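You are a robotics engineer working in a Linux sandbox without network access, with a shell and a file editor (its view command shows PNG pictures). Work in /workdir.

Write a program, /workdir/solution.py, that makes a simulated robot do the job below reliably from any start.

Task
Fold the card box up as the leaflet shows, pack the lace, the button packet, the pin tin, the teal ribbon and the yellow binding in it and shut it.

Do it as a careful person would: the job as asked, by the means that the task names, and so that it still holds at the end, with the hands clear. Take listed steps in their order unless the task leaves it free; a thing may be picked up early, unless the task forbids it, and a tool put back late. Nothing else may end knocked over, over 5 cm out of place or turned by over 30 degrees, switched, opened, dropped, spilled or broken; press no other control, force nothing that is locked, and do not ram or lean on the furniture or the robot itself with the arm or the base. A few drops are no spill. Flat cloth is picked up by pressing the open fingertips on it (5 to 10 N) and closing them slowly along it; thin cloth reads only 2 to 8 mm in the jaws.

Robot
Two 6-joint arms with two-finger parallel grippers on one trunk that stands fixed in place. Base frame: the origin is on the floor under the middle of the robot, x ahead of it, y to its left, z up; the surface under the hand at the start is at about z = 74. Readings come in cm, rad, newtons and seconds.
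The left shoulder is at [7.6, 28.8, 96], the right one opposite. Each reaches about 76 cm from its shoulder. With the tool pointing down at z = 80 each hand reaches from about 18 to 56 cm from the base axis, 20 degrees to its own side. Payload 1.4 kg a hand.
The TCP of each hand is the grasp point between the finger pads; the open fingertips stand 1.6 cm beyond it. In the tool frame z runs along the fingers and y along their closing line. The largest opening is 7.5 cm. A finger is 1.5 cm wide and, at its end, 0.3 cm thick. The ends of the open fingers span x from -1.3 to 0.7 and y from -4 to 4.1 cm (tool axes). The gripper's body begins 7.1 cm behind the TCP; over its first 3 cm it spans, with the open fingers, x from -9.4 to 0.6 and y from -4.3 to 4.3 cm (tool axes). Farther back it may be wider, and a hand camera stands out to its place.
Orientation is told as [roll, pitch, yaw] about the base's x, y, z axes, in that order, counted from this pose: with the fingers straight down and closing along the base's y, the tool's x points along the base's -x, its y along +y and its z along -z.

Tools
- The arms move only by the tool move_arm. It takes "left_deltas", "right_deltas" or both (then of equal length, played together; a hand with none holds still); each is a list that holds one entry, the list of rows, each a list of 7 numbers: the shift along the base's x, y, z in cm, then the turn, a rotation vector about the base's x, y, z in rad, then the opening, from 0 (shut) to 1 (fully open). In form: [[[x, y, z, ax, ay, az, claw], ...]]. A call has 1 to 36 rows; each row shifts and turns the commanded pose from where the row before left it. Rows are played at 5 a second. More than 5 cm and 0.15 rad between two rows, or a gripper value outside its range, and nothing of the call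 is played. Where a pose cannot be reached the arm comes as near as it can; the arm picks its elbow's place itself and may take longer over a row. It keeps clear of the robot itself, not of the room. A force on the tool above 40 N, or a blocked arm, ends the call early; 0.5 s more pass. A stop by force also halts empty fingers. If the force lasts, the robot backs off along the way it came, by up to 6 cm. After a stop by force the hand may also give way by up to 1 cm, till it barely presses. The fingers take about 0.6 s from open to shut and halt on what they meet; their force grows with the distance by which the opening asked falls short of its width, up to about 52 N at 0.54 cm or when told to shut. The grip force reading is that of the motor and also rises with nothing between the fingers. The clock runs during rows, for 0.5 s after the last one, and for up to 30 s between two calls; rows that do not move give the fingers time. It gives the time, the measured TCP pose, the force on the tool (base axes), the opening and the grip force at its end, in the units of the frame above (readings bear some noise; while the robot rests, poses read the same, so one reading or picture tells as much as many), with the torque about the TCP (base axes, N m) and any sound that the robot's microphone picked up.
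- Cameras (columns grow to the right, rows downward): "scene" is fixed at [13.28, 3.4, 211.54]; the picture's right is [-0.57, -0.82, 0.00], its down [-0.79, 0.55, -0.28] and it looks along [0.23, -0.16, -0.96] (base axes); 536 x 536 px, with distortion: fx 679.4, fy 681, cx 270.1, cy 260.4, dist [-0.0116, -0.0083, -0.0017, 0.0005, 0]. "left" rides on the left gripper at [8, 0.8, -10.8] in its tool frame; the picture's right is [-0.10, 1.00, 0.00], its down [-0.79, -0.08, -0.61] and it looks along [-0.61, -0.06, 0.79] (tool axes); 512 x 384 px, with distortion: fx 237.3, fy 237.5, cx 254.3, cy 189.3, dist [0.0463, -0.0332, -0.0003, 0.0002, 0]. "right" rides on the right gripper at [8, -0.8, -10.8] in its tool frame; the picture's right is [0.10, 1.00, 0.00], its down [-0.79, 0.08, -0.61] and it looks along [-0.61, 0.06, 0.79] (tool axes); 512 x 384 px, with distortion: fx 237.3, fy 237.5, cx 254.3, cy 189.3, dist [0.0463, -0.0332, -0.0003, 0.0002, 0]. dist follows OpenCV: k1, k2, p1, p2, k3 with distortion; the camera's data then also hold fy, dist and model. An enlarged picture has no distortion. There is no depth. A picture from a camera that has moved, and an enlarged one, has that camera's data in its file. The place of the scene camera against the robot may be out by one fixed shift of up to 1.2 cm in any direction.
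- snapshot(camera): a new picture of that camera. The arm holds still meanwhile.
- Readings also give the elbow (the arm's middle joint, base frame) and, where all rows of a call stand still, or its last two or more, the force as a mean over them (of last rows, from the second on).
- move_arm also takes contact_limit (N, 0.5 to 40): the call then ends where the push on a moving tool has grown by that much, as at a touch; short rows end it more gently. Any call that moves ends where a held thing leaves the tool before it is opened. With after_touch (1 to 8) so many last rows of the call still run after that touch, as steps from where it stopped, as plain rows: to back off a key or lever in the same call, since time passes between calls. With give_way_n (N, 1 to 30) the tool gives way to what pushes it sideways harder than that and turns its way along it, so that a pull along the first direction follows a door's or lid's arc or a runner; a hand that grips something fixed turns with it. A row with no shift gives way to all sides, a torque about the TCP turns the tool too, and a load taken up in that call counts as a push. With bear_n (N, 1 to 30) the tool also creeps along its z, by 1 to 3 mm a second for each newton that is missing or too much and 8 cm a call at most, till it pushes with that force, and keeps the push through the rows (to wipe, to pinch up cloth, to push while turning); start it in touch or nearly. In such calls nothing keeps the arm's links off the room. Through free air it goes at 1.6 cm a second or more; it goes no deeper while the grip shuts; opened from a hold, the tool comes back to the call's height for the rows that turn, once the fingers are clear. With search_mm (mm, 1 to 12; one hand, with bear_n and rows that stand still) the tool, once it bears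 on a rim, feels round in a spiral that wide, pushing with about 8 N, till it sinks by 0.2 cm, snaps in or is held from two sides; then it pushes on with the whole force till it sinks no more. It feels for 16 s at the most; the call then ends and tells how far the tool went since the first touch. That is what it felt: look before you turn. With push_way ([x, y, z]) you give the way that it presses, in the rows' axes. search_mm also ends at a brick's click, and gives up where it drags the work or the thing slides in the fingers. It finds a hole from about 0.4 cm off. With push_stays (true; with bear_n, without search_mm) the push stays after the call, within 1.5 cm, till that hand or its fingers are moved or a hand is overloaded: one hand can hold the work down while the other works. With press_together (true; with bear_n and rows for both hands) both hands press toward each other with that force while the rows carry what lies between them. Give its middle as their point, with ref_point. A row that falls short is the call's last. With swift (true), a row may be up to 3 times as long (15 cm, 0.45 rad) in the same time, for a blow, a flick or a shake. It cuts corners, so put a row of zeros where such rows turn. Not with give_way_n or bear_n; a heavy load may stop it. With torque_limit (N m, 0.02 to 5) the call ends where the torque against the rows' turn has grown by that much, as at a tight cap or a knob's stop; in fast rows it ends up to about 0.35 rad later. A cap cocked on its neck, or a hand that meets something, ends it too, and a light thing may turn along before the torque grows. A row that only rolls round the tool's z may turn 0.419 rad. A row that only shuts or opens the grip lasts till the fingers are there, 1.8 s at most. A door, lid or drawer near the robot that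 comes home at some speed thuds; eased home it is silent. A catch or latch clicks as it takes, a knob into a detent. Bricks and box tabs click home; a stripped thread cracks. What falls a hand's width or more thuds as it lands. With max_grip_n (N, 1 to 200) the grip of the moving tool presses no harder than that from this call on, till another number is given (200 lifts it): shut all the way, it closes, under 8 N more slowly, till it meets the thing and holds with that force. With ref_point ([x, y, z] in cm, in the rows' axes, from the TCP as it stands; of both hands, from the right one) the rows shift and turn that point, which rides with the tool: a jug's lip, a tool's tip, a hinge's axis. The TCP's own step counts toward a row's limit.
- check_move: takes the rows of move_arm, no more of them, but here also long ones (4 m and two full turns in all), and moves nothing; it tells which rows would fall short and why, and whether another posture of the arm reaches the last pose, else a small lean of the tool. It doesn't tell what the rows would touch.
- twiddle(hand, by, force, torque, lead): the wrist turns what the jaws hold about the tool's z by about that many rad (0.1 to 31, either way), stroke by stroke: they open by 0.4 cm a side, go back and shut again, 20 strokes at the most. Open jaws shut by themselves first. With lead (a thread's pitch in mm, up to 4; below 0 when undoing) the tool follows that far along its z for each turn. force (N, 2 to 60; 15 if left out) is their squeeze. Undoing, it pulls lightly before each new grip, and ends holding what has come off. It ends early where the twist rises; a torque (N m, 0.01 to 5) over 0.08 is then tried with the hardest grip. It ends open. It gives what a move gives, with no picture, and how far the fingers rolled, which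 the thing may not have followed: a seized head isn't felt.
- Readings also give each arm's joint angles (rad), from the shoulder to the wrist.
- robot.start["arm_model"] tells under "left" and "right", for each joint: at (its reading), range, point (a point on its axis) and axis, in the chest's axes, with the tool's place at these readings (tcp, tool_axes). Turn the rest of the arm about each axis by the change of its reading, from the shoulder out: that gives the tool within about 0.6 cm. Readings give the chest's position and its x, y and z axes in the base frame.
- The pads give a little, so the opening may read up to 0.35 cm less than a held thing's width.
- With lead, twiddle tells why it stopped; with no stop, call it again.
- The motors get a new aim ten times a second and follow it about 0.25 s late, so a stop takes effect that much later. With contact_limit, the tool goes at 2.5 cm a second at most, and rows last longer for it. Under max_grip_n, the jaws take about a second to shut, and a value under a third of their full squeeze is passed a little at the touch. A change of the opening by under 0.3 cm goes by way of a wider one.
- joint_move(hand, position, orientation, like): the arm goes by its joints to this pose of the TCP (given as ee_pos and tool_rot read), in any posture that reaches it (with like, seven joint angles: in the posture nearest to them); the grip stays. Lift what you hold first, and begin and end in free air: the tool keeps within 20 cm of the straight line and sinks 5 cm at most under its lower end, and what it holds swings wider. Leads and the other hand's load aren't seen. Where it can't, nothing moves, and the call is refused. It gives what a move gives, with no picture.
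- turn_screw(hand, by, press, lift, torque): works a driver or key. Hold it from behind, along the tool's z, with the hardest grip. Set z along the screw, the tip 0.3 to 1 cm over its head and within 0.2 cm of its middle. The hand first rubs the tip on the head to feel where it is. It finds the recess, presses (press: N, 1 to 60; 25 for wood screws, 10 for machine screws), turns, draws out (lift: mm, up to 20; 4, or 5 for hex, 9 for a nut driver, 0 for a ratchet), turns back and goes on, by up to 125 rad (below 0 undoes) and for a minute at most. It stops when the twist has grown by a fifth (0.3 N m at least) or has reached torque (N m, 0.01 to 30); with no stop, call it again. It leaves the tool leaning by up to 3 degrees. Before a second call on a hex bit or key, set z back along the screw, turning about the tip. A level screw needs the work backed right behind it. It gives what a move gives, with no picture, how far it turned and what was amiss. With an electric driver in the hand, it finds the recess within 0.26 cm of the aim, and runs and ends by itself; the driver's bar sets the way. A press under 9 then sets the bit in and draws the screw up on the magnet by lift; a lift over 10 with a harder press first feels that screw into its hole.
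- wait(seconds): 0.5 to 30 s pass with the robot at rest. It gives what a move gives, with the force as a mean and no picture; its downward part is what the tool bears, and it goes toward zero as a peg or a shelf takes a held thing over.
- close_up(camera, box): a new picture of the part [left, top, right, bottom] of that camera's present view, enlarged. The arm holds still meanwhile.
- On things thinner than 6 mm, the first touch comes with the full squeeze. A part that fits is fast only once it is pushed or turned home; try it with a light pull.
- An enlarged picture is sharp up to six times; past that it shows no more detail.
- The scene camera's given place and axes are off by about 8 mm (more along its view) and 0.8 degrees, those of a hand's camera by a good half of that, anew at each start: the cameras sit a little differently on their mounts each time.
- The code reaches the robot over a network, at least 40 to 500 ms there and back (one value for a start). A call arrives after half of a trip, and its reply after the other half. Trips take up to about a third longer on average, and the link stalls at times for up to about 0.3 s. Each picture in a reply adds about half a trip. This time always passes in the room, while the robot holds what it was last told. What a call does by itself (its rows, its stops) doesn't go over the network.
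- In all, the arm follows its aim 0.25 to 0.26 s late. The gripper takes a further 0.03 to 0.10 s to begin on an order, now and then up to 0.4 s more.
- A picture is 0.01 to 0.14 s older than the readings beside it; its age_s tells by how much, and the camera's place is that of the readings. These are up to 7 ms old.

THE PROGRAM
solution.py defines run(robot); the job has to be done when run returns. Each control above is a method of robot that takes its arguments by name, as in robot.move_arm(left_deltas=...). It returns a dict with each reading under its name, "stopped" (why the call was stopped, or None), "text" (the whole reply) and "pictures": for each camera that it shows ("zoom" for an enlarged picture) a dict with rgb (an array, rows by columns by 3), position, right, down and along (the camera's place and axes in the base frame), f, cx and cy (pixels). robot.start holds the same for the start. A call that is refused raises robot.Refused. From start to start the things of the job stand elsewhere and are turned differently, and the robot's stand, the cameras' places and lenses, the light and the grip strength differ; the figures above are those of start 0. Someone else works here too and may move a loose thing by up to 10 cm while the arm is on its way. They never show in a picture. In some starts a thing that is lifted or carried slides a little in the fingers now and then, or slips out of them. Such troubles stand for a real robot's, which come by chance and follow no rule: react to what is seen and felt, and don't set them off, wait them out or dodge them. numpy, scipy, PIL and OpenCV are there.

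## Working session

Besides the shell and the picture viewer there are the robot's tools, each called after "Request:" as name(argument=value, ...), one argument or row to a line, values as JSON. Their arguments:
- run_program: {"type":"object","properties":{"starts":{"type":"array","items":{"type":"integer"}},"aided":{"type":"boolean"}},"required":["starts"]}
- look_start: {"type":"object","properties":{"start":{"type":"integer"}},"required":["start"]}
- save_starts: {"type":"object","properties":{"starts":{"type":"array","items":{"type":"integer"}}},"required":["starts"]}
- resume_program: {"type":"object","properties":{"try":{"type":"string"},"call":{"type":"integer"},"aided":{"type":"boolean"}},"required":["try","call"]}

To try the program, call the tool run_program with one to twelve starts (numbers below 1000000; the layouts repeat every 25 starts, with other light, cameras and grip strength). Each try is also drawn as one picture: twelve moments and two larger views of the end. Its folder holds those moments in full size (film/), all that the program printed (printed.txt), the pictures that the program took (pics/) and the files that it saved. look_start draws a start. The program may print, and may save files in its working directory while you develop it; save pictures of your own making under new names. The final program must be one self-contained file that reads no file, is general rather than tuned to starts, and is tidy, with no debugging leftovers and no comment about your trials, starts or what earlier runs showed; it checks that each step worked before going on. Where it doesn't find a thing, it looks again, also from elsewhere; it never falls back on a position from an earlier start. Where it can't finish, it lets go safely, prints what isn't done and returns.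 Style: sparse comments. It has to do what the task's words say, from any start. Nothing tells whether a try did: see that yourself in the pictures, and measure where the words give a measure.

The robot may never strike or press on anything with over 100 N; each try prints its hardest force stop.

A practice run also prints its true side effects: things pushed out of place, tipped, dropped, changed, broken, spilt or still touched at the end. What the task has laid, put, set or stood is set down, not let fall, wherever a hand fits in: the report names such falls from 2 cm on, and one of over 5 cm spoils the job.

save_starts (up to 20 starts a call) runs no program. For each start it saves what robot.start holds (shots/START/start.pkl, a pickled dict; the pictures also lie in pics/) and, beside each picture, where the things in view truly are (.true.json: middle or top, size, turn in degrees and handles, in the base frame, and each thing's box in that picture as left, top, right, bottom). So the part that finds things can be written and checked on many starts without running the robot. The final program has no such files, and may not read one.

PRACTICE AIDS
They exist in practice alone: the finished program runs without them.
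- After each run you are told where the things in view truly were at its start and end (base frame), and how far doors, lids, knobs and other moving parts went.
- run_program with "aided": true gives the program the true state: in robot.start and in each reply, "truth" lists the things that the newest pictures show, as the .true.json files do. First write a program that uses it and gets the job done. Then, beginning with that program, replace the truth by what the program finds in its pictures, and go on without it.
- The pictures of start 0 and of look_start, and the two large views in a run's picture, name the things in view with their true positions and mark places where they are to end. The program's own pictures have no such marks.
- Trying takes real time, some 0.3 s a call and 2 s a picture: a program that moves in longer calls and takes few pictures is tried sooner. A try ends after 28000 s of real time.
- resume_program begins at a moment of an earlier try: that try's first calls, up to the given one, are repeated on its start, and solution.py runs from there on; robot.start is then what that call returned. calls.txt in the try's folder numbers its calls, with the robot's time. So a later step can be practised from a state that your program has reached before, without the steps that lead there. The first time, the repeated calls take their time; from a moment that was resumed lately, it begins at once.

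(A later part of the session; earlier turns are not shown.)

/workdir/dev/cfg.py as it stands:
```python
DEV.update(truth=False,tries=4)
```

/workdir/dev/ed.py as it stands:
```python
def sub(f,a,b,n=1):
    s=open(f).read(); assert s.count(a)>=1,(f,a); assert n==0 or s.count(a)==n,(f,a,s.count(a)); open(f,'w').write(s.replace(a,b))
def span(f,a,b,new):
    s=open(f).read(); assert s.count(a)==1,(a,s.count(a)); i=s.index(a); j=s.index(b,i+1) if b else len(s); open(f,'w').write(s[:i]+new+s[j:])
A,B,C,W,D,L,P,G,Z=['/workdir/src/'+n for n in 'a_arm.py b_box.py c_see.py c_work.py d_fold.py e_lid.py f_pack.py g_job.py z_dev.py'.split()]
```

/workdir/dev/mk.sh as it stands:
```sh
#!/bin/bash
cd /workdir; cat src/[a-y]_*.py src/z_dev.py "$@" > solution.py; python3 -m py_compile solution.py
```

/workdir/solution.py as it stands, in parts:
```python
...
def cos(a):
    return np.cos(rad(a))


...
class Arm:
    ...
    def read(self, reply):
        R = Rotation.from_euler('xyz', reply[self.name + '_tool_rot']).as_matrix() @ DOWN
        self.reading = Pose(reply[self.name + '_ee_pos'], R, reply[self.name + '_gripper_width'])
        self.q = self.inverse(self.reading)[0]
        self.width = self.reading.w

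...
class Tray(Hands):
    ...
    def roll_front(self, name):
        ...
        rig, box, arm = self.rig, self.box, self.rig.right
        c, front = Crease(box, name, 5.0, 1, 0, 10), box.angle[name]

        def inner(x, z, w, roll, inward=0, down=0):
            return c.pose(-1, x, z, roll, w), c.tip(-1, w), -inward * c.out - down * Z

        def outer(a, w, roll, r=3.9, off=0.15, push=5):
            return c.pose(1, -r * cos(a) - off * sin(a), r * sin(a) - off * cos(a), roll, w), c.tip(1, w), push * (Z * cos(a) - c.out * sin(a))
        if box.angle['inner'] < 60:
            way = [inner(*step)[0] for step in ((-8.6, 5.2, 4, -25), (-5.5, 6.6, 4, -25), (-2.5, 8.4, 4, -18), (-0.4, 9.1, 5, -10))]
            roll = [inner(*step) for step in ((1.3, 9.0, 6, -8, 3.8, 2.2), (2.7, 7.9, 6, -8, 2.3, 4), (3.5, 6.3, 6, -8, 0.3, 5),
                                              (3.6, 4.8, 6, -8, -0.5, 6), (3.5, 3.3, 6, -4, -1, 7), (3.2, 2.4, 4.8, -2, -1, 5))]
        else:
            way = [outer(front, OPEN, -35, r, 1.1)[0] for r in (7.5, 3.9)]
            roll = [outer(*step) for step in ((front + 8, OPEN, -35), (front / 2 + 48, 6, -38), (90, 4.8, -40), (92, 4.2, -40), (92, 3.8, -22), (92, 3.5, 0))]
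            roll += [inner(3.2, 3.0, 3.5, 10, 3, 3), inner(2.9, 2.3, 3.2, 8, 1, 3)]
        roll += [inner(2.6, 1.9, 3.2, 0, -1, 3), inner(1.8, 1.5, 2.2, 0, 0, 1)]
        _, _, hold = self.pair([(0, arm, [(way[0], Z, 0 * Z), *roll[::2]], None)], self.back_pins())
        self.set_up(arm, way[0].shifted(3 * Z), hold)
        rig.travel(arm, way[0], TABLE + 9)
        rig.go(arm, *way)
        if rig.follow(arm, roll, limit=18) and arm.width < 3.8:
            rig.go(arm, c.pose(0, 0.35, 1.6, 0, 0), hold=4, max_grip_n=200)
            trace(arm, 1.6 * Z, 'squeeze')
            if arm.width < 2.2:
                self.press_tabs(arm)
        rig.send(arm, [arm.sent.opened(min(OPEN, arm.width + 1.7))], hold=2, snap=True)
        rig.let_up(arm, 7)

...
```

```bash
cd /workdir; awk '/== raise_front/{f=1} /== raise_back/{f=0} f' runs/108_start29/log.txt | cut -c1-200 | head -90
```

```text
== raise_front front | call 443 t851 cpu67 (39.0 -8.2 -2) nW78? fW72 nF85 fF81 nB84 fB90? F45 I3 fw1?
pair right  hold [0.39 5.03 1.95] [ 0.   -0.24 -0.97] room 3.4 merit 5.2
pin l tip [0.79 5.22 0.07] F [ -0.46   0.3  -14.33] w0.03 lag0.07 5.5 (39.0 -8.2 -2) nW78
stand r tip [-8.39 -3.91  3.95] F [ 3.66  0.17 -3.35] w3.52 lag0.08 2.4 (39.0 -8.2 -2) nW92
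   look12 mis 0.00 off [0.58 0.15] -0.4 
== stand_wall near wall | call 458 t878 cpu72 (39.0 -8.2 -2) nW79? fW72 nF85 fF81 nB84 fB90? F45 I3 fw1?
pair right  hold [-4.19  4.74  1.96] [ 0.16 -0.18 -0.97] room 3.8 merit 5.5
pin l tip [-3.3   5.14  0.13] F [ -0.44   0.32 -14.39] w0.03 lag0.07 5.8 (39.0 -8.2 -2) fW72
stand r tip [ 9.47 -4.65  3.46] F [-2.97  0.4   0.26] w3.53 lag0.06 2.3 (39.0 -8.2 -2) fW92
   look13 mis 0.00 off [0.6  0.05] -0.2 nF+5
== stand_wall far wall | call 473 t904 cpu74 (39.0 -8.2 -2) nW79? fW85 nF85 fF82 nB84 fB90? F44 I3 fw1?
pair right  hold [0.37 5.43 1.9 ] [ 0.   -0.47 -0.88] room 3.9 merit 4.6
pin l tip [ 0.75  5.22 -0.1 ] F [ -0.78   0.6  -21.03] w0.03 lag0.13 9.9 (39.0 -8.2 -2) F44? I3 T1
  . r tip [-4.34 -6.52  9.18] F [-0.08  3.18 -1.88] w5.97 lag0.03 1.2 (39.0 -8.2 -2) F92 I20 T11
  . r tip [-4.42 -6.05  8.12] F [-0.28  3.72 -5.45] w5.97 lag0.04 1.2 (39.0 -8.2 -2) F93 I30 T18
  . r tip [-5.02 -7.06  6.22] F [-0.47  5.99 -8.44] w5.91 lag0.07 2.2 (39.0 -8.2 -2) F95 I26 T19
  . r tip [-5.02 -6.16  5.6 ] F [ -0.41   7.53 -15.24] w5.91 lag0.11 2.8 (39.0 -8.2 -2) F105 I27 T20
  . r tip [-5.   -4.87  4.32] F [ -0.1    6.56 -18.5 ] w5.93 lag0.12 2.9 (39.0 -8.2 -2) F109 I88 T84
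   look14 mis 0.00 off [0.65 0.25] -0.4 fF+6
== roll_front front | call 494 t942 cpu78 (39.0 -8.2 -2) nW62 fW68? nF93 fF92 nB84 fB90? F60 I46 fw1?
pair right  hold [-1.61  7.03  1.95] [ 0.   -0.24 -0.97] room 4.4 merit 5.4
pin l tip [-1.19  7.23  0.07] F [ -0.45   0.42 -14.23] w0.03 lag0.07 5.0 (39.0 -8.2 -2) nW62
stand r tip [-8.36 -3.89  4.06] F [ 3.65  0.5  -4.36] w3.52 lag0.07 2.3 (39.0 -8.2 -2) nW92
   look15 mis 0.00 off [0.68 0.2 ] -0.2 fF+6
== stand_wall near wall | call 509 t970 cpu83 (39.0 -8.2 -2) nW79 fW68? nF93 fF92 nB84 fB90? F60 I46 fw1?
pair right  hold [-4.19  4.74  1.96] [ 0.16 -0.18 -0.97] room 3.8 merit 5.3
pin l tip [-3.54  4.98  0.14] F [ -0.21   0.51 -14.44] w0.03 lag0.07 5.8 (39.0 -8.2 -2) fW68
stand r tip [ 9.51 -4.7   3.66] F [-2.79  0.61 -0.58] w3.50 lag0.05 2.3 (39.0 -8.2 -2) fW92
   look16 mis 0.00 off [0.68 0.2 ] -0.2 fF+7
== stand_wall far wall | call 524 t997 cpu86 (39.0 -8.2 -2) nW79 fW85? nF93 fF92 nB84 fB90? F60 I46 fw1?
pair right  hold [0.37 5.43 1.9 ] [ 0.01 -0.47 -0.88] room 3.9 merit 4.6
pin l tip [ 0.89  5.08 -0.09] F [ -0.65   0.97 -20.75] w0.03 lag0.12 9.9 (39.0 -8.2 -2) F60 I46 T44
  . r tip [-4.16 -5.48  9.61] F [ 0.05  1.6  -2.69] w5.98 lag0.01 0.5 (39.0 -8.2 -2) F60 I46 T44
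  . r tip [-4.41 -5.34  7.68] F [ 0.01  0.75 -2.22] w5.98 lag0.01 0.3 (39.0 -8.2 -2) F60 I46 T44
  . r tip [-4.75 -5.6   5.83] F [ 0.02  0.66 -2.47] w5.98 lag0.01 0.4 (39.0 -8.2 -2) F60 I46 T44
  . r tip [-4.62 -5.41  4.48] F [-0.1   0.82 -3.34] w5.98 lag0.02 0.5 (39.0 -8.2 -2) F60 I46 T44
  . r tip [-4.85 -5.26  2.84] F [ 0.17  0.39 -2.22] w5.98 lag0.02 0.4 (39.0 -8.2 -2) F60 I46 T44
  . r tip [-4.65 -5.18  2.55] F [ 0.23  1.08 -2.06] w4.79 lag0.02 0.6 (39.0 -8.2 -2) F66 I46 T44
  . r tip [-4.56 -5.53  2.45] F [ 0.27  1.52 -2.49] w3.62 lag0.03 0.9 (39.0 -8.2 -2) F79 I46 T44
  . r tip [-4.46 -5.87  2.33] F [ 0.46  2.26 -3.19] w2.46 lag0.04 1.3 (39.0 -8.2 -2) F88 I30 T33
squeeze r tip [-4.41 -7.81  2.57] F [-0.11  1.   -5.43] w0.52 lag0.03 0.9 (39.0 -8.3 -2) F90 I1 T1
low r tip [-4.38 -7.87  2.36] F [ -0.17   0.73 -18.7 ] w0.59 lag0.09 2.9 (39.0 -8.3 -2) F90 I2 T3
again r tip [-4.39 -7.87  2.47] F [-0.02  0.04 -0.64] w0.49 lag0.00 0.1 (39.0 -8.3 -2) F90 I2 T2
push 6 r tip [ 7.59 -7.61 10.97] F [  3.5    0.85 -28.68] w0.63 lag0.16 6.4 (39.9 -8.9 2 tilt(12, 76.0)) F90 I6 T4
push 12 r tip [ 7.31 -7.69 10.59] F [  3.24   0.65 -33.2 ] w0.64 lag0.17 7.5 (40.0 -8.9 2 tilt(11, 75.9)) F90 I6 T4
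NOTE ['stopped in row 2 (right hand): the force on the tool passed its limit at 41 N (the readings are from after the stop); the commanded pose is now the measured one']
low r tip [-4.31 -7.98  2.4 ] F [ -1.5    1.11 -18.1 ] w0.60 lag0.06 3.5 (40.7 -7.9 -3 tilt(2, 74.6)) F90 I2 T5
again r tip [-4.13 -7.83  2.52] F [-0.16 -0.18 -0.54] w0.50 lag0.01 0.3 (40.7 -7.9 -3 tilt(2, 74.6)) F90 I3 T3
push 6 r tip [ 7.85 -7.76 10.73] F [  1.19   1.28 -26.42] w0.63 lag0.13 6.4 (41.2 -8.0 -3 tilt(16, 76.6)) F89 I7 T7
NOTE ['stopped in row 2 (right hand): the arm was blocked; the commanded pose is now the measured one']
low r tip [-4.26 -8.02  2.41] F [ -1.55   0.74 -17.91] w0.60 lag0.06 3.7 (40.9 -7.7 -3 tilt(2, 74.6)) F89 I6 T7
again r tip [-4.03 -7.85  2.53] F [ 0.03 -0.25 -0.57] w0.51 lag0.01 0.2 (40.7 -7.7 -3 tilt(2, 74.5)) F90 I6 T4
push 6 r tip [ 7.78 -7.79 10.76] F [  1.59   0.5  -26.5 ] w0.64 lag0.13 6.4 (41.2 -7.6 -3 tilt(16, 76.6)) F89 I10 T9
NOTE ['stopped in row 2 (right hand): the arm was blocked; the commanded pose is now the measured one']
NOTE ['stopped in row 6 (right hand): the held thing left the tool; the commanded pose is now the measured one']
adrift right [0. 0. 0.] [0. 0. 0. 0. 0. 0.]
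adrift left [-0.06 -0.03  0.24] [ 0.06 -0.6   0.57 -0.39  0.01  0.06]
   look17 mis 0.00 off [0.7  0.25] 0.3 nF+19 fF+7
== roll_front front | call 575 t1086 cpu89 (41.5 -7.2 -3) nW75 fW85? nF80 fF92 nB84 fB89? F60 I28 fw1?
took r tip [-8.63 -1.99  4.  ] F [-0.52  0.21  0.02] w0.25 lag0.01 0.3 (41.8 -7.3 -4) nW89 fW84 nF90 fF92 nB84 fB89? F58 I28 fw1?
   look18 mis 0.00 off [0.7 0. ] 0.4 nF+14
== move box | call 588 t1105 cpu90 (38.6 -8.2 -1) nW79 fW84? nF90 fF92 nB84 fB89? F58 I28 fw1?
pair right  hold [0.08 7.28 1.97] [ 0.02 -0.47 -0.88] room 4.5 merit 3.7
pin l tip [ 0.56  7.31 -0.12] F [ -0.57   0.24 -21.43] w0.03 lag0.12 9.8 (38.6 -8.2 -1) F58? I28 T27
  . r tip [-4.24 -5.6   9.23] F [ 0.19  0.72 -0.45] w6.03 lag0.01 0.3 (38.6 -8.3 -1) F88 I37 T35
  . r tip [-4.16 -5.35  7.91] F [-0.04  0.41 -2.18] w6.03 lag0.01 0.4 (38.6 -8.3 -1) F89 I48 T44
  . r tip [-4.18 -5.27  6.43] F [-0.25  0.25 -4.66] w6.02 lag0.03 1.0 (38.6 -8.3 -1) F91 I64 T56
  . r tip [-4.17 -4.97  5.02] F [-0.38 -0.03 -6.42] w6.02 lag0.04 1.5 (38.6 -8.3 -1) F91 I90 T79
  . r tip [-4.21 -4.98  4.08] F [ -0.38   0.73 -11.35] w6.02 lag0.05 2.2 (38.6 -8.3 -1) F91 I108 T92
  . r tip [-4.24 -4.59  3.29] F [ -0.23   0.05 -11.23] w4.80 lag0.05 2.2 (38.6 -8.3 -1) F91 I121 T89
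  . r tip [-4.46 -4.91  1.49] F [ 0.13 -2.08 -2.95] w3.67 lag0.04 1.4 (38.6 -8.3 -1) F91 I140 T98
  . r tip [-4.39 -5.88  1.44] F [ 0.21 -1.28 -1.24] w2.67 lag0.03 0.8 (38.6 -8.3 -1) F90 I152 T98
squeeze r tip [-4.45 -7.79  1.69] F [ 0.26 -0.19  0.5 ] w0.83 lag0.01 0.2 (38.6 -8.2 -1) F90 I180 T72
low r tip [-4.45 -7.8   1.56] F [ -0.17   0.28 -13.58] w0.91 lag0.06 2.1 (38.6 -8.2 -1) F90 I180 T76
again r tip [-4.44 -7.81  1.64] F [-0.04  0.05 -0.46] w0.85 lag0.00 0.1 (38.6 -8.2 -1) F90 I180 T76
push 6 r tip [ 7.09 -7.58  5.61] F [ 1.43 -0.68 -8.79] w0.93 lag0.05 2.0 (38.6 -8.2 -1) F90 I180 T76
NOTE ['heard: click, click']
push 12 r tip [ 7.15 -7.72  5.48] F [  0.82  -0.56 -14.13] w0.92 lag0.07 3.2 (38.6 -8.2 -1) F90 I180 T80
   look19 mis 0.00 off [0.7 0.2] 0.2 
== roll_front front | call 622 t1161 cpu93 (38.6 -8.2 -1) nW89 fW89? nF90 fF90 nB84 fB89? F90 I179 fw1?
took r tip [-8.61 -1.75  4.15] F [-0.1   0.04  0.16] w0.28 lag0.00 0.0 (38.8 -8.3 -1) nW89 fW89? nF90 fF90 nB84 fB89 F90 I179 fw1?
   look20 mis 0.01 off [0.65 0.1 ] 0.7 
== move box | call 635 t1180 cpu93 (38.4 -9.2 10) nW89 fW89? nF90 fF90 nB84? fB89? F90 I179 fw1
pair left [0, 0, 15] hold [-0.  -4.   1.9] [ 0.  0. -1.] room 4.4 merit 1.4
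pin r tip [ 0.72 -3.83  0.18] F [ -0.41  -0.29 -14.67] w0.00 lag0.06 3.3 (38.4 -9.2 10) nB84
ear l tip [-5.18  2.64  3.22] F [ 0.34 -2.13 -4.8 ] w0.04 lag0.02 1.3 (38.4 -9.2 10) nB162
   look21 mis 0.01 off [0.6  0.15] -0.2 
== fold_ear near back ear | call 651 t1211 cpu95 (38.4 -9.2 11) nW89 fW89? nF90 fF90 nB91? fB89? F90 I179 fw1
pair right  hold [-0.47 11.13  1.91] [ 0.01 -0.24 -0.97] room 4.5 merit 4.9
pin l tip [ 0.65 11.25 -0.08] F [ -0.47   0.33 -19.14] w0.02 lag0.12 7.3 (38.4 -9.2 11) B-0 L0
```

```bash
cd /workdir && awk '/== wall far/{f=1} /== fold_ear far back/{f=0} f' runs/108_start34/log.txt | cut -c1-200 | head -60
```

```text
== wall far wall | call 292 t525 cpu60 (39.5 -9.6 -1) nW1? fW85? fF-18? fB-18? fw1?
pair left [0, 1, 30, 4.8, 14] hold [ 2.6  -5.25  1.86] [-0.2   0.42 -0.88] room 2.6 merit -1.5
pin r tip [ 2.36 -3.41  0.11] F [ -3.99  -0.42 -23.14] w0.02 lag0.11 7.0 (39.5 -9.6 -1) nW1 nF0 nB0
slide l tip [-13.45   1.44  -0.83] F [ 6.25 -2.04 -1.99] w7.51 lag0.08 4.3 (39.5 -9.6 -1) nW0 nF0 nB0
lifted l tip [-13.88   1.53  -0.16] F [6.7  1.23 4.23] w6.29 lag0.11 6.2 (39.8 -9.5 -3) nW10 nF0 nB0
  . l tip [-13.23   1.66   0.23] F [6.04 0.8  4.13] w5.37 lag0.10 6.0 (40.0 -9.4 -4) nW12 nF0 nB0
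  . l tip [-13.07   1.72   0.7 ] F [5.37 0.44 5.59] w4.63 lag0.10 6.6 (40.1 -9.3 -4) nW18 nF0 nB0
  . l tip [-12.5    1.73   1.96] F [ 5.89 -2.15  2.71] w3.67 lag0.13 6.8 (40.2 -9.3 -4) nW36 nF0 nB0
NOTE ['stopped in row 2 (left hand): the arm was blocked (hand on something outside); the commanded pose is now the measured one']
adrift left [-1.03  0.51 -0.32] [ 0.4  -0.11  0.07  2.29 -0.89  0.68]
adrift right [0.25 0.32 0.67] [-0.14 -0.18 -1.15  0.91 -1.15  0.29]
   look4 mis 0.00 off [-0.46  1.79] 2.6 
== wall near wall | call 316 t573 cpu72 (41.0 -9.0 -6) nW24? fW85? fF-18? fB-18? fw1?
pair left [0, 1, 30, 4.8, 14] hold [ 2.62 -5.19  1.86] [-0.21  0.42 -0.88] room 2.0 merit -2.3
pin r tip [ 1.59 -3.35  0.07] F [ -3.8   -0.49 -23.07] w0.02 lag0.12 7.1 (41.0 -9.0 -6) nW24 nF0 nB0
lifted l tip [-13.6    1.73   1.06] F [ 5.51 -0.07  1.36] w5.46 lag0.09 4.9 (41.0 -9.0 -6) nW35 nF0 nB0
  . l tip [-12.11   1.68   1.73] F [ 5.49 -1.05 -0.36] w5.34 lag0.10 4.3 (41.0 -9.0 -6) nW44 nF0 nB0
  . l tip [-11.85   1.56   1.89] F [ 3.68 -0.19  1.59] w4.51 lag0.07 3.7 (41.0 -9.0 -6) nW49 nF0 nB0
  . l tip [-11.3    1.54   2.53] F [ 2.79 -0.68  1.37] w3.70 lag0.06 3.2 (41.0 -9.0 -6) nW59 nF0 nB0
  . l tip [-11.13   1.53   2.85] F [ 2.77 -0.69  2.07] w3.62 lag0.05 3.6 (41.0 -9.0 -6) nW64 nF0 nB0
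  . l tip [-10.2    1.49   3.41] F [ 2.86 -0.83  1.99] w3.62 lag0.06 3.7 (41.0 -9.0 -6) nW78 nF0 nB0
  . l tip [-9.41  1.57  3.48] F [ 3.41 -1.48  0.04] w3.62 lag0.07 3.3 (41.0 -9.0 -6) nW89 nF0 nB0
  . l tip [-8.89  1.59  3.44] F [ 4.15 -2.2  -2.63] w3.61 lag0.09 3.1 (41.0 -9.0 -6) nW96 nF0 nB0
  . l tip [-8.53  1.61  3.16] F [ 4.94 -3.   -5.35] w3.62 lag0.10 3.2 (41.0 -9.0 -6) nW104 nF0 nB0
  . l tip [-7.7   1.6   2.92] F [ 4.77 -3.   -5.03] w3.61 lag0.10 3.0 (41.0 -9.0 -6) nW120 nF0 nB0
press l tip [-7.2   1.71  2.43] F [ 3.97 -0.12 -5.07] w3.61 lag0.08 2.5 (41.0 -9.0 -6) nW135 nF-1 nB-1
press l tip [-7.16  1.76  2.25] F [ 5.69 -0.55 -9.3 ] w3.63 lag0.12 3.9 (41.0 -9.0 -6) nW137 nF-5 nB-5
press l tip [-7.04  1.76  1.94] F [  6.41  -0.79 -13.34] w3.64 lag0.15 5.3 (41.0 -9.0 -6) nW143 nF-17 nB-17
press l tip [-7.04  1.71  1.61] F [  6.65  -1.08 -17.66] w3.63 lag0.17 7.3 (41.0 -9.0 -6) nW147 nF-29 nB-29
   look5 mis 0.00 off [-0.16  1.74] 2.8 
== wall near wall | call 347 t631 cpu83 (40.9 -9.0 -6) nW82? fW85? nF-11 fF-18 nB-11 fB-18? fw1?
pair left [75, 5, 15] hold [-4.34 -6.31  1.93] [-0.12  0.21 -0.97] room 4.7 merit 6.0
pin r tip [-3.76 -4.64  0.16] F [ -0.61  -0.13 -14.66] w0.02 lag0.08 3.4 (40.9 -9.0 -6) fB-18
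ear l tip [ 2.95 10.48  1.74] F [-0.31 -1.12  0.68] w5.02 lag0.02 1.0 (40.9 -9.0 -6) fB90
TROUBLE the hands cannot both reach the box
   look6 mis 0.00 off [-0.16  1.69] 2.8 
```

```bash
cd /workdir && for d in runs/108_*; do echo $d; grep -B11 -m1 "^squeeze" $d/log.txt | grep "^  \. r\|^squeeze" | sed 's/(.*)//; s/lag.*  / /' | cut -c1-100 | sed -n '1,5p;$p'; done; grep -h "^squeeze" runs/09*/log.txt runs/10*/log.txt | sed 's/.*\] w/w/; s/lag.*)//' | sort | awk '{printf "%s %s %s| ",$1,$2,$3}'
```

```text
runs/108_start26
runs/108_start28
  . r tip [-4.68 -6.75  8.61] F [-0.2   3.01  0.91] w5.94  F91 I20 T11
  . r tip [-4.77 -6.08  7.74] F [-0.33  3.22 -1.74] w5.93  F91 I36 T23
  . r tip [-4.77 -4.96  6.44] F [-0.39  1.52 -3.64] w5.97  F91 I64 T52
  . r tip [-4.79 -4.7   5.34] F [-0.38  1.47 -6.99] w5.97  F91 I86 T62
  . r tip [-4.8  -4.83  3.23] F [-0.52  0.71 -5.67] w5.95  F91 I129 T73
squeeze r tip [-4.81 -7.41  2.06] F [ 0.13 -0.43 -1.74] w1.15  F90 I174 T70
runs/108_start29
  . r tip [-4.16 -5.48  9.61] F [ 0.05  1.6  -2.69] w5.98  F60 I46 T44
  . r tip [-4.41 -5.34  7.68] F [ 0.01  0.75 -2.22] w5.98  F60 I46 T44
  . r tip [-4.75 -5.6   5.83] F [ 0.02  0.66 -2.47] w5.98  F60 I46 T44
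  . r tip [-4.62 -5.41  4.48] F [-0.1   0.82 -3.34] w5.98  F60 I46 T44
  . r tip [-4.85 -5.26  2.84] F [ 0.17  0.39 -2.22] w5.98  F60 I46 T44
squeeze r tip [-4.41 -7.81  2.57] F [-0.11  1.   -5.43] w0.52  F90 I1 T1
runs/108_start30
  . r tip [-4.57 -6.13  8.6 ] F [-0.38  2.93  1.  ] w6.00  F91 I22 T12
  . r tip [-4.58 -5.53  7.9 ] F [-0.69  3.5  -2.75] w6.00  F92 I35 T23
  . r tip [-4.62 -4.27  6.33] F [-0.83  1.31 -3.4 ] w6.02  F92 I68 T55
  . r tip [-4.64 -4.11  5.47] F [-0.81  1.66 -8.01] w6.02  F92 I84 T61
  . r tip [-4.62 -4.18  4.8 ] F [ -0.99   2.71 -15.53] w6.00  F92 I99 T49
squeeze r tip [-5.06 -7.27  1.34] F [0.21 0.14 2.37] w0.84  F90 I180 T70
runs/108_start32
  . r tip [-3.78 -6.14  8.38] F [-0.42  2.53  2.02] w5.94  F91 I23 T13
  . r tip [-3.81 -5.44  8.02] F [-0.88  3.01 -2.58] w5.95  F91 I35 T22
  . r tip [-3.85 -4.37  6.41] F [-1.09  1.02 -3.36] w5.96  F91 I66 T53
  . r tip [-3.82 -4.09  5.25] F [-1.38  0.64 -6.06] w5.95  F91 I90 T62
  . r tip [-3.96 -4.23  3.  ] F [-1.45 -0.42 -3.68] w5.95  F90 I130 T76
squeeze r tip [-4.23 -6.71  2.07] F [ 0.25 -0.91 -1.86] w1.53  F90 I166 T77
runs/108_start33
  . r tip [-6.89 -6.2   8.69] F [0.74 3.16 0.2 ] w6.01  F91 I20 T11
  . r tip [-6.93 -5.81  7.62] F [ 0.98  3.91 -2.33] w6.00  F91 I34 T22
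  . r tip [-6.95 -4.59  6.16] F [ 1.35  2.12 -3.36] w6.01  F91 I70 T58
  . r tip [-6.99 -4.35  4.93] F [ 1.81  2.02 -5.69] w6.01  F91 I94 T81
  . r tip [-6.69 -3.74  3.3 ] F [ 1.99  0.44 -5.36] w6.04  F91 I118 T98
squeeze r tip [-6.   -6.85  2.14] F [ 0.07  0.   -2.63] w0.87  F90 I180 T71
runs/108_start34
  . r tip [-4.44 -5.11  9.34] F [-0.76  3.43 -2.76] w6.03  F91 I20 T11
  . r tip [-4.48 -4.72  8.13] F [-1.28  3.96 -5.96] w6.04  F92 I33 T20
  . r tip [-4.55 -3.33  6.43] F [-1.47  1.36 -5.95] w6.02  F92 I67 T54
  . r tip [-4.54 -3.19  5.45] F [ -1.83   1.55 -10.06] w6.02  F92 I85 T58
  . r tip [-4.56 -3.32  4.71] F [ -2.18   2.69 -17.41] w6.01  F91 I101 T46
squeeze r tip [-5.1  -6.38  1.9 ] F [ 0.28 -0.07 -1.07] w0.85  F90 I180 T71
runs/108_start35
  . r tip [-6.83 -7.48  8.77] F [ 0.25  3.39 -0.15] w5.97  F91 I24 T14
  . r tip [-6.87 -6.68  7.81] F [ 0.44  3.45 -2.69] w5.97  F91 I42 T29
  . r tip [-6.84 -5.67  6.33] F [ 0.53  1.87 -3.94] w5.94  F91 I71 T58
  . r tip [-6.84 -5.43  4.87] F [ 0.72  1.34 -5.08] w6.00  F91 I94 T81
  . r tip [-6.84 -5.47  3.47] F [ 0.89  1.32 -6.73] w6.00  F91 I117 T98
squeeze r tip [-6.73 -8.14  2.2 ] F [ 0.34  0.08 -2.88] w1.62  F90 I164 T81
runs/108_start36
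  . r tip [-5.24 -6.17  9.02] F [ 0.1   2.74 -0.83] w5.94  F91 I25 T14
  . r tip [-5.22 -5.57  8.2 ] F [-0.06  3.26 -4.97] w5.96  F91 I38 T25
  . r tip [-5.23 -4.43  6.48] F [-0.07  0.9  -5.43] w5.94  F91 I68 T55
  . r tip [-5.19 -4.16  4.71] F [-0.16 -0.61 -4.6 ] w5.97  F90 I95 T83
  . r tip [-5.24 -4.37  3.54] F [-0.19 -0.43 -7.09] w5.97  F90 I114 T98
squeeze r tip [-5.19 -7.06  2.2 ] F [ 0.1  -0.43 -2.69] w1.66  F90 I163 T83
runs/108_start39
  . r tip [-4.94 -6.66  9.28] F [ 0.03  1.7  -1.31] w5.97  F79 I48 T45
  . r tip [-4.96 -6.04  8.09] F [-0.02  1.04 -3.5 ] w5.97  F78 I63 T58
  . r tip [-5.03 -5.92  6.2 ] F [-0.21  0.11 -3.95] w5.99  F78 I84 T74
  . r tip [-5.01 -5.69  4.88] F [-0.26 -0.16 -5.54] w5.99  F78 I102 T90
  . r tip [-5.02 -5.6   4.04] F [ -0.21   0.55 -10.31] w5.99  F80 I115 T83
squeeze r tip [-5.19 -8.44  2.19] F [ 0.19  0.16 -2.79] w0.83  F90 I180 T69
runs/108_start41
runs/108_start42
  . r tip [-6.06 -6.9   8.93] F [ 0.04  2.87 -0.55] w5.95  F91 I21 T12
  . r tip [-6.01 -6.65  7.93] F [-0.06  3.65 -3.84] w5.95  F91 I34 T21
  . r tip [-6.03 -5.32  6.38] F [ 0.03  1.41 -4.6 ] w5.95  F91 I67 T54
  . r tip [-6.03 -5.02  4.87] F [ 0.1   0.43 -5.24] w5.95  F91 I92 T80
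  . r tip [-6.02 -5.22  3.51] F [ 0.09  0.49 -7.09] w5.96  F91 I118 T98
squeeze r tip [-5.97 -7.7   2.3 ] F [ 0.37 -0.53 -3.18] w1.64  F89 I164 T85
w0.52 F90 I1| w0.83 F90 I180| w0.83 F90 I180| w0.83 F90 I180| w0.84 F90 I180| w0.84 F90 I180| w0.84 F90 I180| w0.85 F90 I180| w0.86 F90 I180| w0.86 F90 I180| w0.87 F90 I180| w0.88 F90 I180| w0.88 F90 I180| w1.15 F90 I174| w1.19 F90 I173| w1.32 F90 I169| w1.34 F90 I170| w1.42 F90 I168| w1.53 F90 I166| w1.54 F90 I165| w1.54 F90 I166| w1.55 F90 I166| w1.56 F90 I166| w1.58 F89 I164| w1.62 F90 I164| w1.64 F89 I164| w1.66 F90 I163| w4.55 F77 I122| w4.55 F78 I124| w4.67 F73 I122| 
```

```bash
cd /workdir && python3 - <<'E'
import sys; sys.path.insert(0,'dev')
from ed import *
span(D,"""        if box.angle['inner'] < 60:
            way""","""        else:
            way = [outer""","""        if box.angle['inner'] < 60:
            top = 4.8 + 4.3 * cos(max(0, box.angle['inner'] - 5))
            way = [inner(x, min(z, top), w, a)[0] for x, z, w, a in ((-8.6, 5.2, 4, -25), (-5.5, 6.6, 4, -25), (-2.5, 8.4, 4, -18), (-0.4, 9.1, 5, -10))]
            roll = [inner(x, min(z, top), *rest) for x, z, *rest in (
                (1.3, 9.0, 6, -8, 3.8, 2.2), (2.7, 8.0, 6, -8, 2.6, 3.6), (3.3, 7.3, 6, -8, 1.8, 4), (3.5, 6.2, 6, -8, 0.3, 5),
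                (3.5, 4.8, 6, -8, -0.5, 6), (3.4, 3.3, 6, -4, -1, 7), (3.2, 2.4, 4.8, -2, -1, 5))]
""")
sub(D,"            if arm.width < 2.2:","            if 0.66 < arm.width < 2.2:")
E
dev/mk.sh dev/cfg.py && python3 -c "import ast;ast.parse(open('solution.py').read())"
```

```text
(no output)
```

Request:
run_program(
  starts=[26,41,25,27,31,37,38,40,43,44,58,64],
  aided=true,
)

```text
start 26: the program ran to its end; ended at 1600 s after 787 calls; force stops 3, the hardest at 40 N; side effects: none; picture: runs/109_start26/film.png
truly, at the start (base frame, cm): card box middle [49.5, -5.9, 74.1], turned -8.0 degrees; lace middle [39.0, 49.8, 74.9], turned -13.0 degrees; card box inside top [49.6, -5.7, 74.3], turned -8.0 degrees; button packet middle [41.6, 28.6, 74.9], turned -99.0 degrees; pin tin middle [66.6, -23.9, 74.9], turned 143.0 degrees; teal ribbon middle [57.2, -30.0, 74.9], turned 174.0 degrees; yellow binding middle [49.4, -39.3, 74.9], turned 135.0 degrees; card box left back ear middle [39.7, 6.2, 74.1], turned to 0.0 degrees (shut 90.0, open 0.0); card box left lid wing middle [42.2, 16.4, 74.1], turned to 0.0 degrees (shut 90.0, open 0.0); card box left side middle [38.1, -4.2, 74.1], turned to 0.0 degrees (shut 90.0, open 0.0); card box back wall middle [51.1, 4.6, 74.1], turned to -0.0 degrees (shut 90.0, open 0.0); card box left front ear middle [36.5, -14.8, 74.1], turned to -0.0 degrees (shut 90.0, open 0.0); card box lid middle [52.6, 14.5, 74.1], turned to 0.0 degrees (shut 90.0, open 0.0); card box inner wall middle [47.2, -21.7, 74.1], turned to 0.0 degrees (shut 90.0, open 0.0); card box lid flap middle [54.0, 24.0, 74.1], turned to 0.0 degrees (shut 90.0, open 0.0); card box wall top middle [47.6, -19.0, 74.1],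 turned to -0.0 degrees (shut 90.0, open 0.0)
truly, at the end (base frame, cm): card box middle [39.4, -9.2, 74.1], turned 13.0 degrees; lace middle [37.4, -11.9, 75.2], turned 10.0 degrees; card box inside top [39.4, -9.0, 74.3], turned 13.0 degrees; button packet middle [38.3, -4.4, 75.2], turned -78.0 degrees; pin tin middle [73.7, -27.3, 74.9], turned 115.0 degrees; teal ribbon middle [40.6, -38.1, 74.9], turned 160.0 degrees; yellow binding middle [49.4, -39.3, 74.9], turned 135.0 degrees; card box lid flap middle [33.9, 15.6, 86.6], turned to 55.7 degrees (shut 90.0, open 0.0); card box wall top middle [41.2, -16.9, 79.0], turned to 80.0 degrees (shut 90.0, open 0.0); card box lid middle [35.4, 9.1, 80.6], turned to -0.8 degrees (shut 90.0, open 0.0); card box left lid wing middle [26.8, 6.5, 82.4], turned to 84.7 degrees (shut 90.0, open 0.0); card box right lid wing middle [44.1, 10.4, 82.4], turned to 85.0 degrees (shut 90.0, open 0.0); card box front wall middle [41.2, -17.2, 76.6], turned to 89.5 degrees (shut 90.0, open 0.0); card box inner wall middle [41.1, -16.5, 76.7], turned to 99.0 degrees (shut 90.0, open 0.0); card box left side middle [30.5, -11.2, 76.6], turned to 88.7 degrees (shut 90.0, open 0.0); card box back wall middle [37.2, 0.8, 75.4], turned to 31.9 degrees (shut 90.0, open 0.0)
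truly, parts that move: card box left back ear turns from 90 (shut) to 0 (open) degrees: 0 at the start, -6.8 to 164.9 on the way, 90 at the end; card box left lid wing turns from 90 (shut) to 0 (open) degrees: 0 at the start, 0 to 165.8 on the way, 84.7 at the end; card box left side turns from 90 (shut) to 0 (open) degrees: 0 at the start, -0.3 to 144 on the way, 88.7 at the end; card box back wall turns from 90 (shut) to 0 (open) degrees: -0 at the start, -1.5 to 90.5 on the way, 31.9 at the end; card box left front ear turns from 90 (shut) to 0 (open) degrees: -0 at the start, -20.5 to 157.9 on the way, 89.7 at the end; card box lid turns from 90 (shut) to 0 (open) degrees: 0 at the start, -1.6 to 18.7 on the way, -0.8 at the end; card box inner wall turns from 90 (shut) to 0 (open) degrees: 0 at the start, 0 to 108.8 on the way, 99 at the end; card box lid flap turns from 90 (shut) to 0 (open) degrees: 0 at the start, -19.5 to 110 on the way, 55.7 at the end
Not done: pack pin tin does not succeed

start 41: the program ran to its end; ended at 1693 s after 845 calls; force stops 0; side effects: none; picture: runs/109_start41/film.png
truly, at the start (base frame, cm): card box middle [43.3, -2.4, 74.1], turned -22.0 degrees; lace middle [41.5, 36.8, 74.9], turned 18.0 degrees; card box inside top [43.3, -2.3, 74.3], turned -22.0 degrees; button packet middle [54.8, 33.7, 74.9], turned -90.0 degrees; pin tin middle [51.2, -27.0, 74.9], turned -145.0 degrees; teal ribbon middle [65.9, -18.4, 74.9], turned -84.0 degrees; yellow binding middle [39.3, -32.0, 74.9], turned -55.0 degrees; card box left back ear middle [36.5, 11.7, 74.1], turned to 0.0 degrees (shut 90.0, open 0.0); card box left side middle [32.5, 1.9, 74.1], turned to 0.0 degrees (shut 90.0, open 0.0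); card box left lid wing middle [41.4, 21.0, 74.1], turned to 0.0 degrees (shut 90.0, open 0.0); card box back wall middle [47.2, 7.4, 74.1], turned to -0.0 degrees (shut 90.0, open 0.0); card box lid middle [51.0, 16.7, 74.1], turned to 0.0 degrees (shut 90.0, open 0.0); card box left front ear middle [28.5, -8.0, 74.1], turned to -0.0 degrees (shut 90.0, open 0.0); card box front wall middle [39.3, -12.2, 74.1], turned to -0.0 degrees (shut 90.0, open 0.0); card box lid flap middle [54.6, 25.6, 74.1], turned to 0.0 degrees (shut 90.0, open 0.0); card box wall top middle [38.3, -14.7, 74.1], turned to -0.0 degrees (shut 90.0, open 0.0)
truly, at the end (base frame, cm): card box middle [40.7, -7.9, 74.1], turned 10.0 degrees; card box wall top middle [42.0, -15.7, 79.0], turned to 81.1 degrees (shut 90.0, open 0.0); card box left front ear middle [35.8, -16.7, 76.6], turned to 89.6 degrees (shut 90.0, open 0.0); card box left back ear middle [32.9, -1.3, 76.6], turned to 89.6 degrees (shut 90.0, open 0.0); card box front wall middle [42.0, -16.0, 76.6], turned to 89.5 degrees (shut 90.0, open 0.0); card box lid flap middle [41.8, -14.9, 76.9], turned to 86.7 degrees (shut 90.0, open 0.0); card box inner wall middle [41.9, -15.3, 76.7], turned to 97.9 degrees (shut 90.0, open 0.0); card box back wall middle [39.3, 0.2, 76.6], turned to 87.4 degrees (shut 90.0, open 0.0); card box lid middle [40.5, -7.2, 78.9], turned to 92.9 degrees (shut 90.0, open 0.0); card box right front ear middle [48.1, -14.6, 76.6], turned to 89.6 degrees (shut 90.0, open 0.0); card box left lid wing middle [31.9, -9.0, 77.1], turned to 87.7 degrees (shut 90.0, open 0.0); card box left side middle [31.6, -9.5, 76.6], turned to 89.3 degrees (shut 90.0, open 0.0); card box right back ear middle [45.7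, 0.9, 76.6], turned to 89.6 degrees (shut 90.0, open 0.0); card box right lid wing middle [49.2, -6.1, 77.1], turned to 87.7 degrees (shut 90.0, open 0.0); card box right side middle [49.7, -6.4, 76.6], turned to 89.3 degrees (shut 90.0, open 0.0)
truly, parts that move: card box left back ear turns from 90 (shut) to 0 (open) degrees: 0 at the start, -45.5 to 164.6 on the way, 89.6 at the end; card box left side turns from 90 (shut) to 0 (open) degrees: 0 at the start, 0 to 151.9 on the way, 89.3 at the end; card box left lid wing turns from 90 (shut) to 0 (open) degrees: 0 at the start, 0 to 164.4 on the way, 87.7 at the end; card box back wall turns from 90 (shut) to 0 (open) degrees: -0 at the start, -1.6 to 90.5 on the way, 87.4 at the end; card box lid turns from 90 (shut) to 0 (open) degrees: 0 at the start, -1.8 to 92.9 on the way, 92.9 at the end; card box left front ear turns from 90 (shut) to 0 (open) degrees: -0 at the start, -45.6 to 159.5 on the way, 89.6 at the end; card box front wall turns from 90 (shut) to 0 (open) degrees: -0 at the start, -0 to 91.9 on the way, 89.5 at the end; card box lid flap turns from 90 (shut) to 0 (open) degrees: 0 at the start, -18 to 109.7 on the way, 86.7 at the end

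start 25: the program ran to its end; ended at 1590 s after 825 calls; force stops 0; side effects: none; picture: runs/109_start25/film.png
truly, at the start (base frame, cm): card box middle [48.7, -11.3, 74.1], turned 39.0 degrees; lace middle [51.1, 27.0, 74.9], turned 42.0 degrees; card box inside top [48.6, -11.2, 74.3], turned 39.0 degrees; button packet middle [61.8, 9.2, 74.9], turned -35.0 degrees; pin tin middle [64.5, -29.8, 74.9], turned 90.0 degrees; teal ribbon middle [36.5, -30.5, 74.9], turned 99.0 degrees; yellow binding middle [51.0, -45.5, 74.9], turned -67.0 degrees; card box left side middle [39.6, -18.6, 74.1], turned to 0.0 degrees (shut 90.0, open 0.0); card box left back ear middle [33.1, -10.3, 74.1], turned to 0.0 degrees (shut 90.0, open 0.0); card box left front ear middle [46.4, -26.9, 74.1], turned to -0.0 degrees (shut 90.0, open 0.0); card box lid flap middle [29.8, 12.3, 74.1], turned to 0.0 degrees (shut 90.0, open 0.0); card box left lid wing middle [27.4, -1.6, 74.1], turned to 0.0 degrees (shut 90.0, open 0.0); card box back wall middle [42.1, -3.1, 74.1], turned to -0.0 degrees (shut 90.0, open 0.0); card box right lid wing middle [43.8, 11.6, 74.1], turned to 0.0 degrees (shut 90.0, open 0.0); card box front wall middle [55.3, -19.6, 74.1], turned to -0.0 degrees (shut 90.0, open 0.0); card box wall top middle [57.0, -21.7, 74.1], turned to -0.0 degrees (shut 90.0, open 0.0)
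truly, at the end (base frame, cm): card box middle [38.7, -9.1, 74.1], turned 12.0 degrees; card box inside top [38.7, -8.9, 74.3], turned 12.0 degrees; card box wall top middle [40.3, -16.8, 79.0], turned to 83.0 degrees (shut 90.0, open 0.0); card box front wall middle [40.4, -17.1, 76.6], turned to 89.4 degrees (shut 90.0, open 0.0); card box left front ear middle [34.2, -18.0, 76.6], turned to 89.6 degrees (shut 90.0, open 0.0); card box inner wall middle [40.2, -16.4, 76.7], turned to 96.1 degrees (shut 90.0, open 0.0); card box lid flap middle [40.1, -16.0, 77.0], turned to 87.0 degrees (shut 90.0, open 0.0); card box left back ear middle [30.8, -2.7, 76.6], turned to 89.6 degrees (shut 90.0, open 0.0); card box back wall middle [37.1, -1.0, 76.6], turned to 87.4 degrees (shut 90.0, open 0.0); card box lid middle [38.6, -8.4, 78.9], turned to 92.7 degrees (shut 90.0, open 0.0); card box left lid wing middle [30.1, -10.5, 77.1], turned to 87.7 degrees (shut 90.0, open 0.0); card box left side middle [29.7, -10.9, 76.6], turned to 89.2 degrees (shut 90.0, open 0.0); card box right lid wing middle [47.3, -6.9, 77.1], turned to 87.7 degrees (shut 90.0, open 0.0); card box right side middle [47.7, -7.3, 76.6], turned to 89.2 degrees (shut 90.0, open 0.0)
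truly, parts that move: card box left side turns from 90 (shut) to 0 (open) degrees: 0 at the start, -0.1 to 150 on the way, 89.2 at the end; card box left back ear turns from 90 (shut) to 0 (open) degrees: 0 at the start, -39.4 to 163.5 on the way, 89.6 at the end; card box left front ear turns from 90 (shut) to 0 (open) degrees: -0 at the start, -39.4 to 160.5 on the way, 89.6 at the end; card box lid flap turns from 90 (shut) to 0 (open) degrees: 0 at the start, -18.7 to 110.3 on the way, 87 at the end; card box left lid wing turns from 90 (shut) to 0 (open) degrees: 0 at the start, 0 to 164.4 on the way, 87.7 at the end; card box back wall turns from 90 (shut) to 0 (open) degrees: -0 at the start, -1.6 to 90.5 on the way, 87.4 at the end; card box right lid wing turns from 90 (shut) to 0 (open) degrees: 0 at the start, 0 to 161.1 on the way, 87.7 at the end; card box front wall turns from 90 (shut) to 0 (open) degrees: -0 at the start, -0 to 90.9 on the way, 89.4 at the end

start 27: the program ran to its end; ended at 1894 s after 933 calls; force stops 0; side effects: none; picture: runs/109_start27/film.png
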